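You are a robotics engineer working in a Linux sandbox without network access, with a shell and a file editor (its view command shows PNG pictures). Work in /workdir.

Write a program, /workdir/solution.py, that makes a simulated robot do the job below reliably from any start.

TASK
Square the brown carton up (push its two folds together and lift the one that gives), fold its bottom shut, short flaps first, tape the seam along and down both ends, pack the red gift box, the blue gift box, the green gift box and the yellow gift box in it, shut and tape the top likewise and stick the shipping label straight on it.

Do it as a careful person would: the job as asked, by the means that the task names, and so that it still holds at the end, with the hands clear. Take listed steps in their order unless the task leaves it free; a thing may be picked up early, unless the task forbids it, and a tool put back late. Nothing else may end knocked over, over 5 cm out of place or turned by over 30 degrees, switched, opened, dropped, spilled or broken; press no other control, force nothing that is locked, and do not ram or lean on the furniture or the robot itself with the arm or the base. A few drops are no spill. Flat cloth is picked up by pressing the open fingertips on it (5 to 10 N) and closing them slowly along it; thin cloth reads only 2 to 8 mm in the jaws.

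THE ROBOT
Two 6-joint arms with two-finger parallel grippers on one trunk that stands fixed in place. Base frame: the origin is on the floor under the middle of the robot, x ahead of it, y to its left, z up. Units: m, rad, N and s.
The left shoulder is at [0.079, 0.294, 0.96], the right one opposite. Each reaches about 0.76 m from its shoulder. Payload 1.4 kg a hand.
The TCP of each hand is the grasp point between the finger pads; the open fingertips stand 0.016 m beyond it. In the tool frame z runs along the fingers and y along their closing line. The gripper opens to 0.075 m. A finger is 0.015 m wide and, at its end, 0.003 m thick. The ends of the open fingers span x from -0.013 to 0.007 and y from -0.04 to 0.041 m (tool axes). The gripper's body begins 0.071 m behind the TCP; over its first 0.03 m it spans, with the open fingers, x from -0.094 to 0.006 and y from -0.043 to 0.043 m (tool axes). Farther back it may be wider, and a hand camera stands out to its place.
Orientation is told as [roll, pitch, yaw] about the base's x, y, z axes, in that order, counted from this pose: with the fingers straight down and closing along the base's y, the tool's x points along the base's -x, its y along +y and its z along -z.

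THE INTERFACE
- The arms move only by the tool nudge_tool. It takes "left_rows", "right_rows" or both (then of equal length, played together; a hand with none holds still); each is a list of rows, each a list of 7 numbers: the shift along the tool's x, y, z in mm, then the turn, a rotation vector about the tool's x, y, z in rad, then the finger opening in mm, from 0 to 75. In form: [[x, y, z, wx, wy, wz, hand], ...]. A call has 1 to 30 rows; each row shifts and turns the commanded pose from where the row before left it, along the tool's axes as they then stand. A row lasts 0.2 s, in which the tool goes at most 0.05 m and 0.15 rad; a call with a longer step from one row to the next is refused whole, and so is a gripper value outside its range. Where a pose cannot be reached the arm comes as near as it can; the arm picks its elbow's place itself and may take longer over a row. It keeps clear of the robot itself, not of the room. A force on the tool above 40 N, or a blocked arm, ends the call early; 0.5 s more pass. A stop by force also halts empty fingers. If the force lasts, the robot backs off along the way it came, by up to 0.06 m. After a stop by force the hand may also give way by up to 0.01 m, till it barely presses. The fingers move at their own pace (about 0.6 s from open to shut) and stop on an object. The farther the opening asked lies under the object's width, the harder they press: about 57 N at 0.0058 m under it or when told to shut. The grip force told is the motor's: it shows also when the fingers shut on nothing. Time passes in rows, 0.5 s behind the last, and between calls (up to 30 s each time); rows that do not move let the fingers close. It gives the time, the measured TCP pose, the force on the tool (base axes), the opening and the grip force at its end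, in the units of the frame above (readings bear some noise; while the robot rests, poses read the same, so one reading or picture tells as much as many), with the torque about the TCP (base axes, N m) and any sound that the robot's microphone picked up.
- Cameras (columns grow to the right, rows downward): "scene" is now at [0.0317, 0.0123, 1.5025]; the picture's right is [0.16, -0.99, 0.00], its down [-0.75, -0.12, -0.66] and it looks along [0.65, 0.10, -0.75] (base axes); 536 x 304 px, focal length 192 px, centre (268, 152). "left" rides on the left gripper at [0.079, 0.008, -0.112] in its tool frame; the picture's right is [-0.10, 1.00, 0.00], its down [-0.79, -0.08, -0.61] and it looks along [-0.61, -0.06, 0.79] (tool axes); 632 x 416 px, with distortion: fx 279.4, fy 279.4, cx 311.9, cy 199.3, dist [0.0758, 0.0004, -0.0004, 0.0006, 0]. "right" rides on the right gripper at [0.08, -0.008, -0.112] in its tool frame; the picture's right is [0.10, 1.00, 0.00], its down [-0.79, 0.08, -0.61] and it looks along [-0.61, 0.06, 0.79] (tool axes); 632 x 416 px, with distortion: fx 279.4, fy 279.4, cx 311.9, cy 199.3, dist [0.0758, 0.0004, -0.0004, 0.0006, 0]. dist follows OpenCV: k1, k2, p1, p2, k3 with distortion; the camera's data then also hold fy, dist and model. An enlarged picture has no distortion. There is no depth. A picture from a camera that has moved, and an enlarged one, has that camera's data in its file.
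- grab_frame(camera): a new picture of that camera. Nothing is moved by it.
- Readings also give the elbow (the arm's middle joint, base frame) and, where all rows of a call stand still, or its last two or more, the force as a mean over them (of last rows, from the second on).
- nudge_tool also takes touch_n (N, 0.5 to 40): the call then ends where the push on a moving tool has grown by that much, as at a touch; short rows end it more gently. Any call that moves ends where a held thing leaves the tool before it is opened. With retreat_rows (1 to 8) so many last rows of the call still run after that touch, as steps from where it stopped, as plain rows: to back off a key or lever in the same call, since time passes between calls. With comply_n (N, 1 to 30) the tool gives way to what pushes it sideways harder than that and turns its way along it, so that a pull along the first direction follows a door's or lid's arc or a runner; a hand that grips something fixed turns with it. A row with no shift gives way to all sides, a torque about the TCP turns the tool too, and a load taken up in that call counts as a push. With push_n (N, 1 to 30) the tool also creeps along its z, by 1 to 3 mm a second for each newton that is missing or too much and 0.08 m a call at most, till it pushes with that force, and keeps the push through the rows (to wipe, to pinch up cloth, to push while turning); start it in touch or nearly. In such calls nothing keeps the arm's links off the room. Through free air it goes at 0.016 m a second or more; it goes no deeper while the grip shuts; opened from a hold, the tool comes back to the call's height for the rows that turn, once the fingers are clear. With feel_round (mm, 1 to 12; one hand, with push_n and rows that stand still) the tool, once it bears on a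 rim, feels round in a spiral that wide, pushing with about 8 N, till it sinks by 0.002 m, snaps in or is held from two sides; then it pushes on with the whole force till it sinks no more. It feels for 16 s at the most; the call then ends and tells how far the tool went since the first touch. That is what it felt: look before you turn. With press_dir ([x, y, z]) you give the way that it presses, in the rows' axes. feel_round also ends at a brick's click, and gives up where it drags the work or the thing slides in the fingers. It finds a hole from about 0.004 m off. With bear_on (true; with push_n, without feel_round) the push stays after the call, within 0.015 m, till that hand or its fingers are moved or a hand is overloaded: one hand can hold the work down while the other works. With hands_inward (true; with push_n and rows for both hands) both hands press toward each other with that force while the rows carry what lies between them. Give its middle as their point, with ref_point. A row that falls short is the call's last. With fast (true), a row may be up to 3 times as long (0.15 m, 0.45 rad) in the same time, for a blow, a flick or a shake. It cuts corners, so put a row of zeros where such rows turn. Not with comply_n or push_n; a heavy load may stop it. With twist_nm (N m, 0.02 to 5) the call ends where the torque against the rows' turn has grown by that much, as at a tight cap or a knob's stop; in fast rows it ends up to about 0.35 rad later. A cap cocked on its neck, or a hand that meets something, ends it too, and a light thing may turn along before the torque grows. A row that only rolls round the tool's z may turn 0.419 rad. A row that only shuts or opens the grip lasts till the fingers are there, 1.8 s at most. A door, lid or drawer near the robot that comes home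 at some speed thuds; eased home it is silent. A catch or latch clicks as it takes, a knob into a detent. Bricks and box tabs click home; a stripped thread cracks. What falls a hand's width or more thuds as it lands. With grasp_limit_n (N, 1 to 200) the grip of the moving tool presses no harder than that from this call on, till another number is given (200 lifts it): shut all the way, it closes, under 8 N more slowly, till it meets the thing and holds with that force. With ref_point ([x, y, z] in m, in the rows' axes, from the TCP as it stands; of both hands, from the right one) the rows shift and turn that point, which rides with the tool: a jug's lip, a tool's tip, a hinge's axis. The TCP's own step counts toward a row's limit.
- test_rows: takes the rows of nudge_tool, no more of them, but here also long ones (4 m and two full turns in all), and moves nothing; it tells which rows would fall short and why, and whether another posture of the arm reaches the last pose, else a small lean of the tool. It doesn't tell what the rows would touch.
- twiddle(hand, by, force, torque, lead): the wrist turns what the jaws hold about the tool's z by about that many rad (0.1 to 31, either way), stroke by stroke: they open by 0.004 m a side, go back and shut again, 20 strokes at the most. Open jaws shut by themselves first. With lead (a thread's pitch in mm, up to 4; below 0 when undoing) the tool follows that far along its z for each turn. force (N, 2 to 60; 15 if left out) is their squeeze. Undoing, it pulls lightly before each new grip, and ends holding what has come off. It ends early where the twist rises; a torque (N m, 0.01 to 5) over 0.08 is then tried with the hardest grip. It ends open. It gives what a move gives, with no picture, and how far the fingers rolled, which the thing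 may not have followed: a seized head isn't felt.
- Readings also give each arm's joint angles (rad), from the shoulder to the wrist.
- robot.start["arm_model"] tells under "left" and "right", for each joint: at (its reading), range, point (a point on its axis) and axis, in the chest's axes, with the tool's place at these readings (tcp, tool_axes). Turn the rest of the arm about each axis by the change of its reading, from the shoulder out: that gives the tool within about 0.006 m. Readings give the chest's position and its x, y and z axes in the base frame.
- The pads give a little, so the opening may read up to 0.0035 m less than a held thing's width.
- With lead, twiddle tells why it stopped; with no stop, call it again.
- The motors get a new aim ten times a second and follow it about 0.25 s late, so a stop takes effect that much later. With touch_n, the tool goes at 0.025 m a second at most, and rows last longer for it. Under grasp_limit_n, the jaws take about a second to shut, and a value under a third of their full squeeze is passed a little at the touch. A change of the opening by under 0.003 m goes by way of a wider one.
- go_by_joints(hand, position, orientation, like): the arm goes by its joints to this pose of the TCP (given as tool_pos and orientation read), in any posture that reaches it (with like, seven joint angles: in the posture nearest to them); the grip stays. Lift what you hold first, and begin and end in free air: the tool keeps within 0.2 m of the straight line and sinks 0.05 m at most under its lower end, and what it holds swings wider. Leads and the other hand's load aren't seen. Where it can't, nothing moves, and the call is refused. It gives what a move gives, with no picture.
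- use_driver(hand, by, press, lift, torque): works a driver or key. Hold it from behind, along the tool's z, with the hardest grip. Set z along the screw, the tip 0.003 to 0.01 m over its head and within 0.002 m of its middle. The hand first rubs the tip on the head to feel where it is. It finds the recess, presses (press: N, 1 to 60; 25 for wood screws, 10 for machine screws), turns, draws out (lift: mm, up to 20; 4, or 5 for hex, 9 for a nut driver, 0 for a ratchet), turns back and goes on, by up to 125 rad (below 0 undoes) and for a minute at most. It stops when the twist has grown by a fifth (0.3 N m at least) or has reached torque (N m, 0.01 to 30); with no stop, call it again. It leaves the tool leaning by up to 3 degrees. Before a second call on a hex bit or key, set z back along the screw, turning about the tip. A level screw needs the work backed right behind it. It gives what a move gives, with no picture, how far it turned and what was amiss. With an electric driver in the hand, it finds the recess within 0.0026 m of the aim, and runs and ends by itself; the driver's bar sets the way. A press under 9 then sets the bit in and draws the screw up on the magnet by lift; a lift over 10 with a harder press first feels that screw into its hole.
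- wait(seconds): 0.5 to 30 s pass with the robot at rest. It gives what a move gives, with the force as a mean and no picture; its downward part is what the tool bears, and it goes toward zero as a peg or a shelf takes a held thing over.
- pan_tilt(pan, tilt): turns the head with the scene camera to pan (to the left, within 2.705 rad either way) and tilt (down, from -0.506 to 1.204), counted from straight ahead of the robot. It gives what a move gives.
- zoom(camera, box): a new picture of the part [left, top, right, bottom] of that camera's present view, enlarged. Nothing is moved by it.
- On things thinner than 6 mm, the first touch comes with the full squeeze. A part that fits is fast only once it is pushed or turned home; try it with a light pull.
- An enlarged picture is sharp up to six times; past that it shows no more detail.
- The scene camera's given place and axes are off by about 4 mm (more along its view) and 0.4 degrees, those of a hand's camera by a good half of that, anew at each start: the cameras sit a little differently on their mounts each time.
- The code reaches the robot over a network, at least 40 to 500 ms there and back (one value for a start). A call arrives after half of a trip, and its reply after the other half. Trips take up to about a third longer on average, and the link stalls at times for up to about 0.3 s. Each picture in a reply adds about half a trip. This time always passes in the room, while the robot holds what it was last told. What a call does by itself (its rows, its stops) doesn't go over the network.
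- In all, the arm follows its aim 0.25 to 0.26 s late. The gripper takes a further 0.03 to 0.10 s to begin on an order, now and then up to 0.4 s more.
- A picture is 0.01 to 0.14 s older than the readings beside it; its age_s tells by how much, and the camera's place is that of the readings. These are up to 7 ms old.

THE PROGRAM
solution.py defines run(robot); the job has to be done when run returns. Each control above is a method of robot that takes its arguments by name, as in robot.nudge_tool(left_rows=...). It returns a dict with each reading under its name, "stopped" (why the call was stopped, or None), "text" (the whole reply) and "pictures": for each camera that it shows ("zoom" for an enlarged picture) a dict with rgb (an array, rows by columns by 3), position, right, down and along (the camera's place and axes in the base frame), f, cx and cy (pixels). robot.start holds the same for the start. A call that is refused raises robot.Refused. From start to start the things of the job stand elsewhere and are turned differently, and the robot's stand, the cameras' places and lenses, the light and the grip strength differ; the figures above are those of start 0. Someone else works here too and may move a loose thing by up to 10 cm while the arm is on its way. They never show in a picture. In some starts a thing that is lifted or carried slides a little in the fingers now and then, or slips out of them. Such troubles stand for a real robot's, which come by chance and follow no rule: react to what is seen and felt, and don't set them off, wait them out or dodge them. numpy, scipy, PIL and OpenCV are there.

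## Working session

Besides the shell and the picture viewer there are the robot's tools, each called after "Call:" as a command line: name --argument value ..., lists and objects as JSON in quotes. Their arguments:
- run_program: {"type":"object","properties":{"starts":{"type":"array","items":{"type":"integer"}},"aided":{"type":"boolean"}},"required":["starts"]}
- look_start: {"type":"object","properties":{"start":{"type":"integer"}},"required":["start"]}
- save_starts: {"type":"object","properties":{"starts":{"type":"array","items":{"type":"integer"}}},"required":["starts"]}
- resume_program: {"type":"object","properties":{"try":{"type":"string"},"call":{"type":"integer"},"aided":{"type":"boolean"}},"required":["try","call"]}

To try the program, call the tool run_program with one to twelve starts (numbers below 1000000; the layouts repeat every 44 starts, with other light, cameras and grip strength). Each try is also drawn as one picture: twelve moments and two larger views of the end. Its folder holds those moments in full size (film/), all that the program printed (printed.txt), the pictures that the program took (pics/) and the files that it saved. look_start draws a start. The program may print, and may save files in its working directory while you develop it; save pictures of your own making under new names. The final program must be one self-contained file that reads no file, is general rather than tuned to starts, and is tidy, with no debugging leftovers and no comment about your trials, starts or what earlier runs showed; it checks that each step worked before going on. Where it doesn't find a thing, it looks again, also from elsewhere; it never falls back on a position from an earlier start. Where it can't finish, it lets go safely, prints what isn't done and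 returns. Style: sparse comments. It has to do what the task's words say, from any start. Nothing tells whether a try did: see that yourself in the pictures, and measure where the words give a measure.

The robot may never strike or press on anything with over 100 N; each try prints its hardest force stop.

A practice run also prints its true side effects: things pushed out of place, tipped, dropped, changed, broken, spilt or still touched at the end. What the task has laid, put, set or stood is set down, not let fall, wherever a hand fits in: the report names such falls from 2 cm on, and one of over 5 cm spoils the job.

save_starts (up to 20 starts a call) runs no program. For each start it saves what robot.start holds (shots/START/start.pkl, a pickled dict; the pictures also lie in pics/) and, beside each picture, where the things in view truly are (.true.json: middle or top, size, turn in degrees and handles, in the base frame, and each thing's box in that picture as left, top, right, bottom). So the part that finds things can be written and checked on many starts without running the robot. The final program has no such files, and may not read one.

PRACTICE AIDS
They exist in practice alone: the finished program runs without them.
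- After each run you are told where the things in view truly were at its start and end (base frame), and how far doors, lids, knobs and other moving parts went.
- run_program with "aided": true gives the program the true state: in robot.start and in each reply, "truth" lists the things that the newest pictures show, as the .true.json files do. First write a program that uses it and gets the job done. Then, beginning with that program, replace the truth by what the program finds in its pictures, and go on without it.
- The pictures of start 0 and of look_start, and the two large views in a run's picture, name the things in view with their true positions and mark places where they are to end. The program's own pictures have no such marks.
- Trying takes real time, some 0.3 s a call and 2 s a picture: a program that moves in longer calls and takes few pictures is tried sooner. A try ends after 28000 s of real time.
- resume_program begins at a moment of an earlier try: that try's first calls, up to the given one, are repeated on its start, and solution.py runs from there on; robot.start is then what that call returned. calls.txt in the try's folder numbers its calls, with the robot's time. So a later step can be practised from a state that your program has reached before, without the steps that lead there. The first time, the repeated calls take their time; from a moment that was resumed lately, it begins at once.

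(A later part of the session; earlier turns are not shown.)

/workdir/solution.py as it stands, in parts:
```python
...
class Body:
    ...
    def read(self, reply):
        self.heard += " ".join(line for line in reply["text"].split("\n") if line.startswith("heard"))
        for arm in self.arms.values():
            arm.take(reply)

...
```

```bash
cd /workdir && sed -n 352,372p solution.py; sed -n 1186,1260p solution.py; sed -n 1300,1375p solution.py
```

```text
                    guess = arm.told if measured or s not in rows else arm.command_before(rows[s][k + (int(short[1]) if short else 0):])
                    if s in rows:
                        arm.relax()
                    if s in rows or measured:
                        self.command_anew(arm, guess)
                if reply["stopped"] and not self.strained and "left the tool" not in reply["text"]:
                    raise Trouble(f"a move was stopped ({reply['stopped']})")
                return False
        return True

    def command_anew(self, arm, guess):
        """Rows count from the last command, which a call that is cut short leaves uncertain."""
        orientation = Rotation.from_matrix(arm.command[:3, :3] @ DOWN).as_euler("xyz")
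        try:
            self.read(self.robot.go_by_joints(hand=arm.side, position=arm.command[:3, 3].tolist(), orientation=orientation.tolist(), like=arm.angles))
        except self.robot.Refused:
            arm.command = guess

    def move(self, left=None, right=None, speed=0.1, spin=30, jaw=None, push=None, rest=0, exact=False, resume=True, **options):
        """Runs one or both hands through their poses, each pushing (N, base axes) as given for them."""
        paths = as_paths(left, right)
        return hold if self.holds_gift() else None

    def holds_gift(self):
        return self.left.jaw < 48 < self.left.width < 62

    def put(self, hand, tolerance=np.inf):
        self.move(left=hand, speed=0.04)
        if self.left.miss[2] > tolerance:
            raise Trouble("something lies where the gift box was to go")
        self.move(left=shifted(hand, -0.002 * Z), speed=0.02, push={"left": -2 * Z}, rest=2)
        self.move(left=raised(hand, self.left.at[2, 3]), exact=True)
        self.open_slowly("left", (50, 54, 58, 62, 68, 75))
        self.move(left=shifted(hand, 0.04 * Z), speed=0.06, grasp_limit_n=200)

    def shift(self, colour):
        """Sets a gift box on a free spot. Tells whether there was a way to try."""
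        for spot in itertools.islice(self.free_spots(colour), 0, 24, 4):
            if apart(spot, self.gifts[colour])[0] < 0.025 and self.ready(colour, self.gifts[colour]):
                break
            if self.shifting_hold(colour, self.gifts[colour], spot):
                hold = self.pick(colour, lambda T: self.shifting_hold(colour, T, spot))
                if hold:
                    hand = spot @ hold_of(*hold[:2])
                    self.hop(self.travel_height(), left=raised(hand, CARRY), speed=0.12)
                    if self.holds_gift():
                        self.put(hand, 0.015)
                        self.gifts[colour] = spot
                return True
        return False

    def pull(self, colour):
        """Draws a gift box nearer with the fingers hooked over its far edge, or as near to that as they reach. Tells whether there was a way to try."""
        T, others = self.gifts[colour], self.things(colour) + self.carton()
        x, y, _ = T[:3, 3] - SHOULDER["left"]
        if np.hypot(x, y) < 0.48 or self.shifting_hold(colour, T):
            return False
        heading = deg(np.arctan2(y, x))
        twist = wrap(heading - yaw_of(T), 180)
        away = vec(cos(heading), sin(heading), 0)
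        edge = max(apply(T, GIFT / 2 * [(1, 0, 1), (-1, 0, 1), (0, 1, 1), (0, -1, 1)]), key=lambda p: unit((p - T[:3, 3])[:2]) @ away[:2])
        hooks = (pose(edge - short * (away + Z / 4), rot(Z, heading) @ rot(Y, -lean)) @ tip([0.005 if spin else 0.01, 0, -0.016], rot(Z, spin) @ DOWN)
                 for short in (0, 0.007, 0.015, 0.025, 0.04, 0.055) for lean in range(30, 71, 5) for spin in (0, -90, 90))
        hook = next((H for H in hooks if self.fits_hand(H, colour, 0, 0.02) and self.left.margin(H @ pose(0.008 * Z)) > 0.03), None)
        for length, aside in itertools.product((0.14, 0.1, 0.07, 0.04), np.sign(twist) * vec(15, 0, 35, -20) if hook is not None else ()):
            way = [-s * length * vec(cos(heading + aside), sin(heading + aside), 0) for s in np.linspace(0.25, 1, 4)]
            if self.left.margin(shifted(hook, way[-1])) > 0.03 and all(
                    room(apply(T, FINGER_ROOM * [0.9, 0.5, 1]) + d, others) > 0.008 and self.fits_hand(shifted(hook, d), colour, 0, 0.02) for d in way):
                self.hop(self.travel_height(), left=shifted(hook, 0.03 * Z), jaw=0, exact=True)
                self.move(left=hook, speed=0.03, exact=True)
                self.move(left=[shifted(hook, d) for d in way], speed=0.04, push={"left": -Z})
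                self.gifts[colour] = shifted(T, way[-1])
                self.park("left")
                return True
        return False

    def lay_flat(self, colour):
        """Tips back, with a rising stroke, a gift box that has landed on a narrow side. Tells whether there was a way to try."""
        T, others = self.gifts[colour], self.things(colour) + self.carton()
        top = T[:3, 3] + (T[2, 3] - TABLE) * Z

        def space(way):
            lands = T[:3, 3] + 0.065 * way
            return min(room(lands[None], others) + 0.02, lands[0] - self.front, self.wall - lands[1])

        ways = [way for way in sorted((T[:3, 2], -T[:3, 2]), key=space, reverse=True) if abs(way[2]) < 0.1 and space(way) > 0.01]
        for way, pitch, yaw, lean in itertools.product(ways, (0, 20, 30, 45), (0, -45, 45, -90, 90), (0, 20)):
            R = rot(X, lean) @ rot(Y, -pitch) @ rot(Z, yaw) @ DOWN
            start, end = (self.left.eased(tip(top + d, R)) for d in (-0.05 * way - 0.036 * Z, 0.03 * way + 0.003 * Z))
            if self.fits_hand(start, None, 0, 0.02) and self.fits_hand(end, colour, 0, 0.02):
                self.hop(self.travel_height() + 0.03, left=start, jaw=0, speed=0.12, exact=True)
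                self.move(left=end, speed=0.03)
                self.gifts[colour] = shifted(T, 0.05 * way)
                return True
        return False

        return bool(np.all(abs(apply(inv(self.box), T[:3, 3])[:2]) < HALF))

    def fell_inside(self, colour):
        """Whether a gift box that has slipped out of the fingers is in the carton. The table is searched first."""
        self.park()
        with contextlib.suppress(Trouble):
            return self.in_carton(self.find_gift(colour))
        self.hop(self.travel_height(), left=self.left.eased(self.floor() @ tip([0, 0, 0.19], DOWN)), jaw=75, rest=2)
        view = self.eyes.look("left")
        inside = view.cover([apply(self.box, block((-0.105, -0.07, -0.02), (0.105, 0.07, 0.02)))])
        return np.sum(view.tint("whole faint " + colour) & inside) > 300

    def bring_in(self, colour):
        if not self.packing_hold(colour, self.gifts[colour]) or any(map(propped, self.gifts.values())):
            self.clear_gifts()
        hold = self.pick(colour, lambda T: self.packing_hold(colour, T))
        return hold and (self.stow(colour, hold) or self.fell_inside(colour))

    def pack(self, colour):
        for _ in range(6):
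            self.update_gifts()
            self.find_box()
            if self.in_carton(self.gifts[colour]) or self.bring_in(colour):
                del self.gifts[colour]
                return
        raise Trouble(f"the {colour} gift box does not go into the carton")


# ---------------------------------------------------------------- folding

LYING, BOTTOM_UP, UPRIGHT = TABLE + vec(0.0785, 0.121, 0.0475)
LONG_FLAP = {"left": 1, "right": 3}
EDGE_HOLD = {"left": -0.03, "right": 0.082}
FLAP_PITCH = {"left": -4, "right": -22}


class Folder(Packer):
    def flat_stroke(self):
        """The shifts and the twist toward the work place, or those of them that must come first to clear the other things."""
        whole = vec(*(self.place - self.flat)[:2, 3], np.clip(-yaw_of(self.flat), -45, 45))
        shares, face = np.linspace(0, 1, 9)[:, None] ** [1, 1, 1.5], grid(*FLAT_BLOCK[[0, -1], :2].T, 0.01)

        def clearance(parts):
            way = whole * np.concatenate([shares * parts, parts + shares * np.subtract(1, parts)])
            return min(0.015, room(np.concatenate([apply(slid(self.flat, x), face) for x in way]), self.things())) + 0.004 * all(parts)

        return whole * max(itertools.product((1, 0), repeat=3), key=clearance)

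    def bring_flat(self):
        for slack in np.linspace(0.9, 1.9, 9):
            self.park()
            flat = self.find_flat()
            if within(flat, self.place, 0.012 * slack, 4 * slack):
                return
            shift, (twist,) = np.split(self.flat_stroke(), [2])

            def hand(side, s, up=0.0):
                frame = level(*(flat[:2, 3] + s * shift), TABLE + 0.011 + up, twist * (s ** 1.5 - 0.5))
                spot = apply(frame, 0.095 * SIDE[side] * Y)
                return self.arms[side].eased(resting(spot, rot(X, -20 * SIDE[side]) @ rot(Y, np.interp(spot[0], (0.33, 0.55), (0, -35))) @ DOWN))

            self.hop(TABLE + 0.15, **both(lambda side: hand(side, 0, 0.025)), jaw=0)
            self.move(**both(lambda side: hand(side, 0)), speed=0.04, push=both(lambda side: -2 * Z))
            shares = np.linspace(0, 1, 3 + int(norm(shift) / 0.03 + abs(twist) / 15))[1:]
            self.rub(3, **both(lambda side: [shifted(hand(side, s), self.arms[side].miss * [1, 1, 0]) for s in shares]), speed=0.04)
            self.move(**both(lambda side: hand(side, 1, 0.03)), speed=0.06)
            self.flat = slid(flat, (*shift, twist))
        raise Trouble("the flat carton does not slide to the work place")

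    def stop(self, y, z):
        return self.flat @ tip([0, y, z], rot(X, -35) @ DOWN)

    def lifter(self, y, z):
        return self.flat @ tip([0, y, z], rot(X, 30) @ DOWN)

    def raise_fold(self, force):
```

```bash
cd /workdir && cmp solution.py solution_093.py && cmp solution.py runs/094_start223/solution.py && echo "solution.py is the tried version" && python3 -c "import ast;ast.parse(open('solution.py').read());print('parses')" && sed -n 338,360p solution.py
```

```text
solution.py is the tried version
parses
    def send(self, rows, **options):
        """Plays rows and tells whether they ran to their end."""
        count = len(next(iter(rows.values())))
        size = int(np.ceil(count / np.ceil(count / 30)))
        for k in range(0, count, size):
            try:
                reply = self.robot.nudge_tool(**{s + "_rows": r[k:k + size] for s, r in rows.items()}, **options)
            except self.robot.Refused as refusal:
                reply = {**self.robot.wait(seconds=0.5), "stopped": str(refusal)}
            self.read(reply)
            if reply["stopped"] or "out of reach" in reply["text"]:
                self.strained = "blocked" in reply["text"] and all(self.arms[s].push.any() for s in rows)
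                measured, short = "is now the measured" in reply["text"], re.search(r"out of reach.*?row (\d+)", reply["text"])
                for s, arm in self.arms.items():
                    guess = arm.told if measured or s not in rows else arm.command_before(rows[s][k + (int(short[1]) if short else 0):])
                    if s in rows:
                        arm.relax()
                    if s in rows or measured:
                        self.command_anew(arm, guess)
                if reply["stopped"] and not self.strained and "left the tool" not in reply["text"]:
                    raise Trouble(f"a move was stopped ({reply['stopped']})")
                return False
        return True
```

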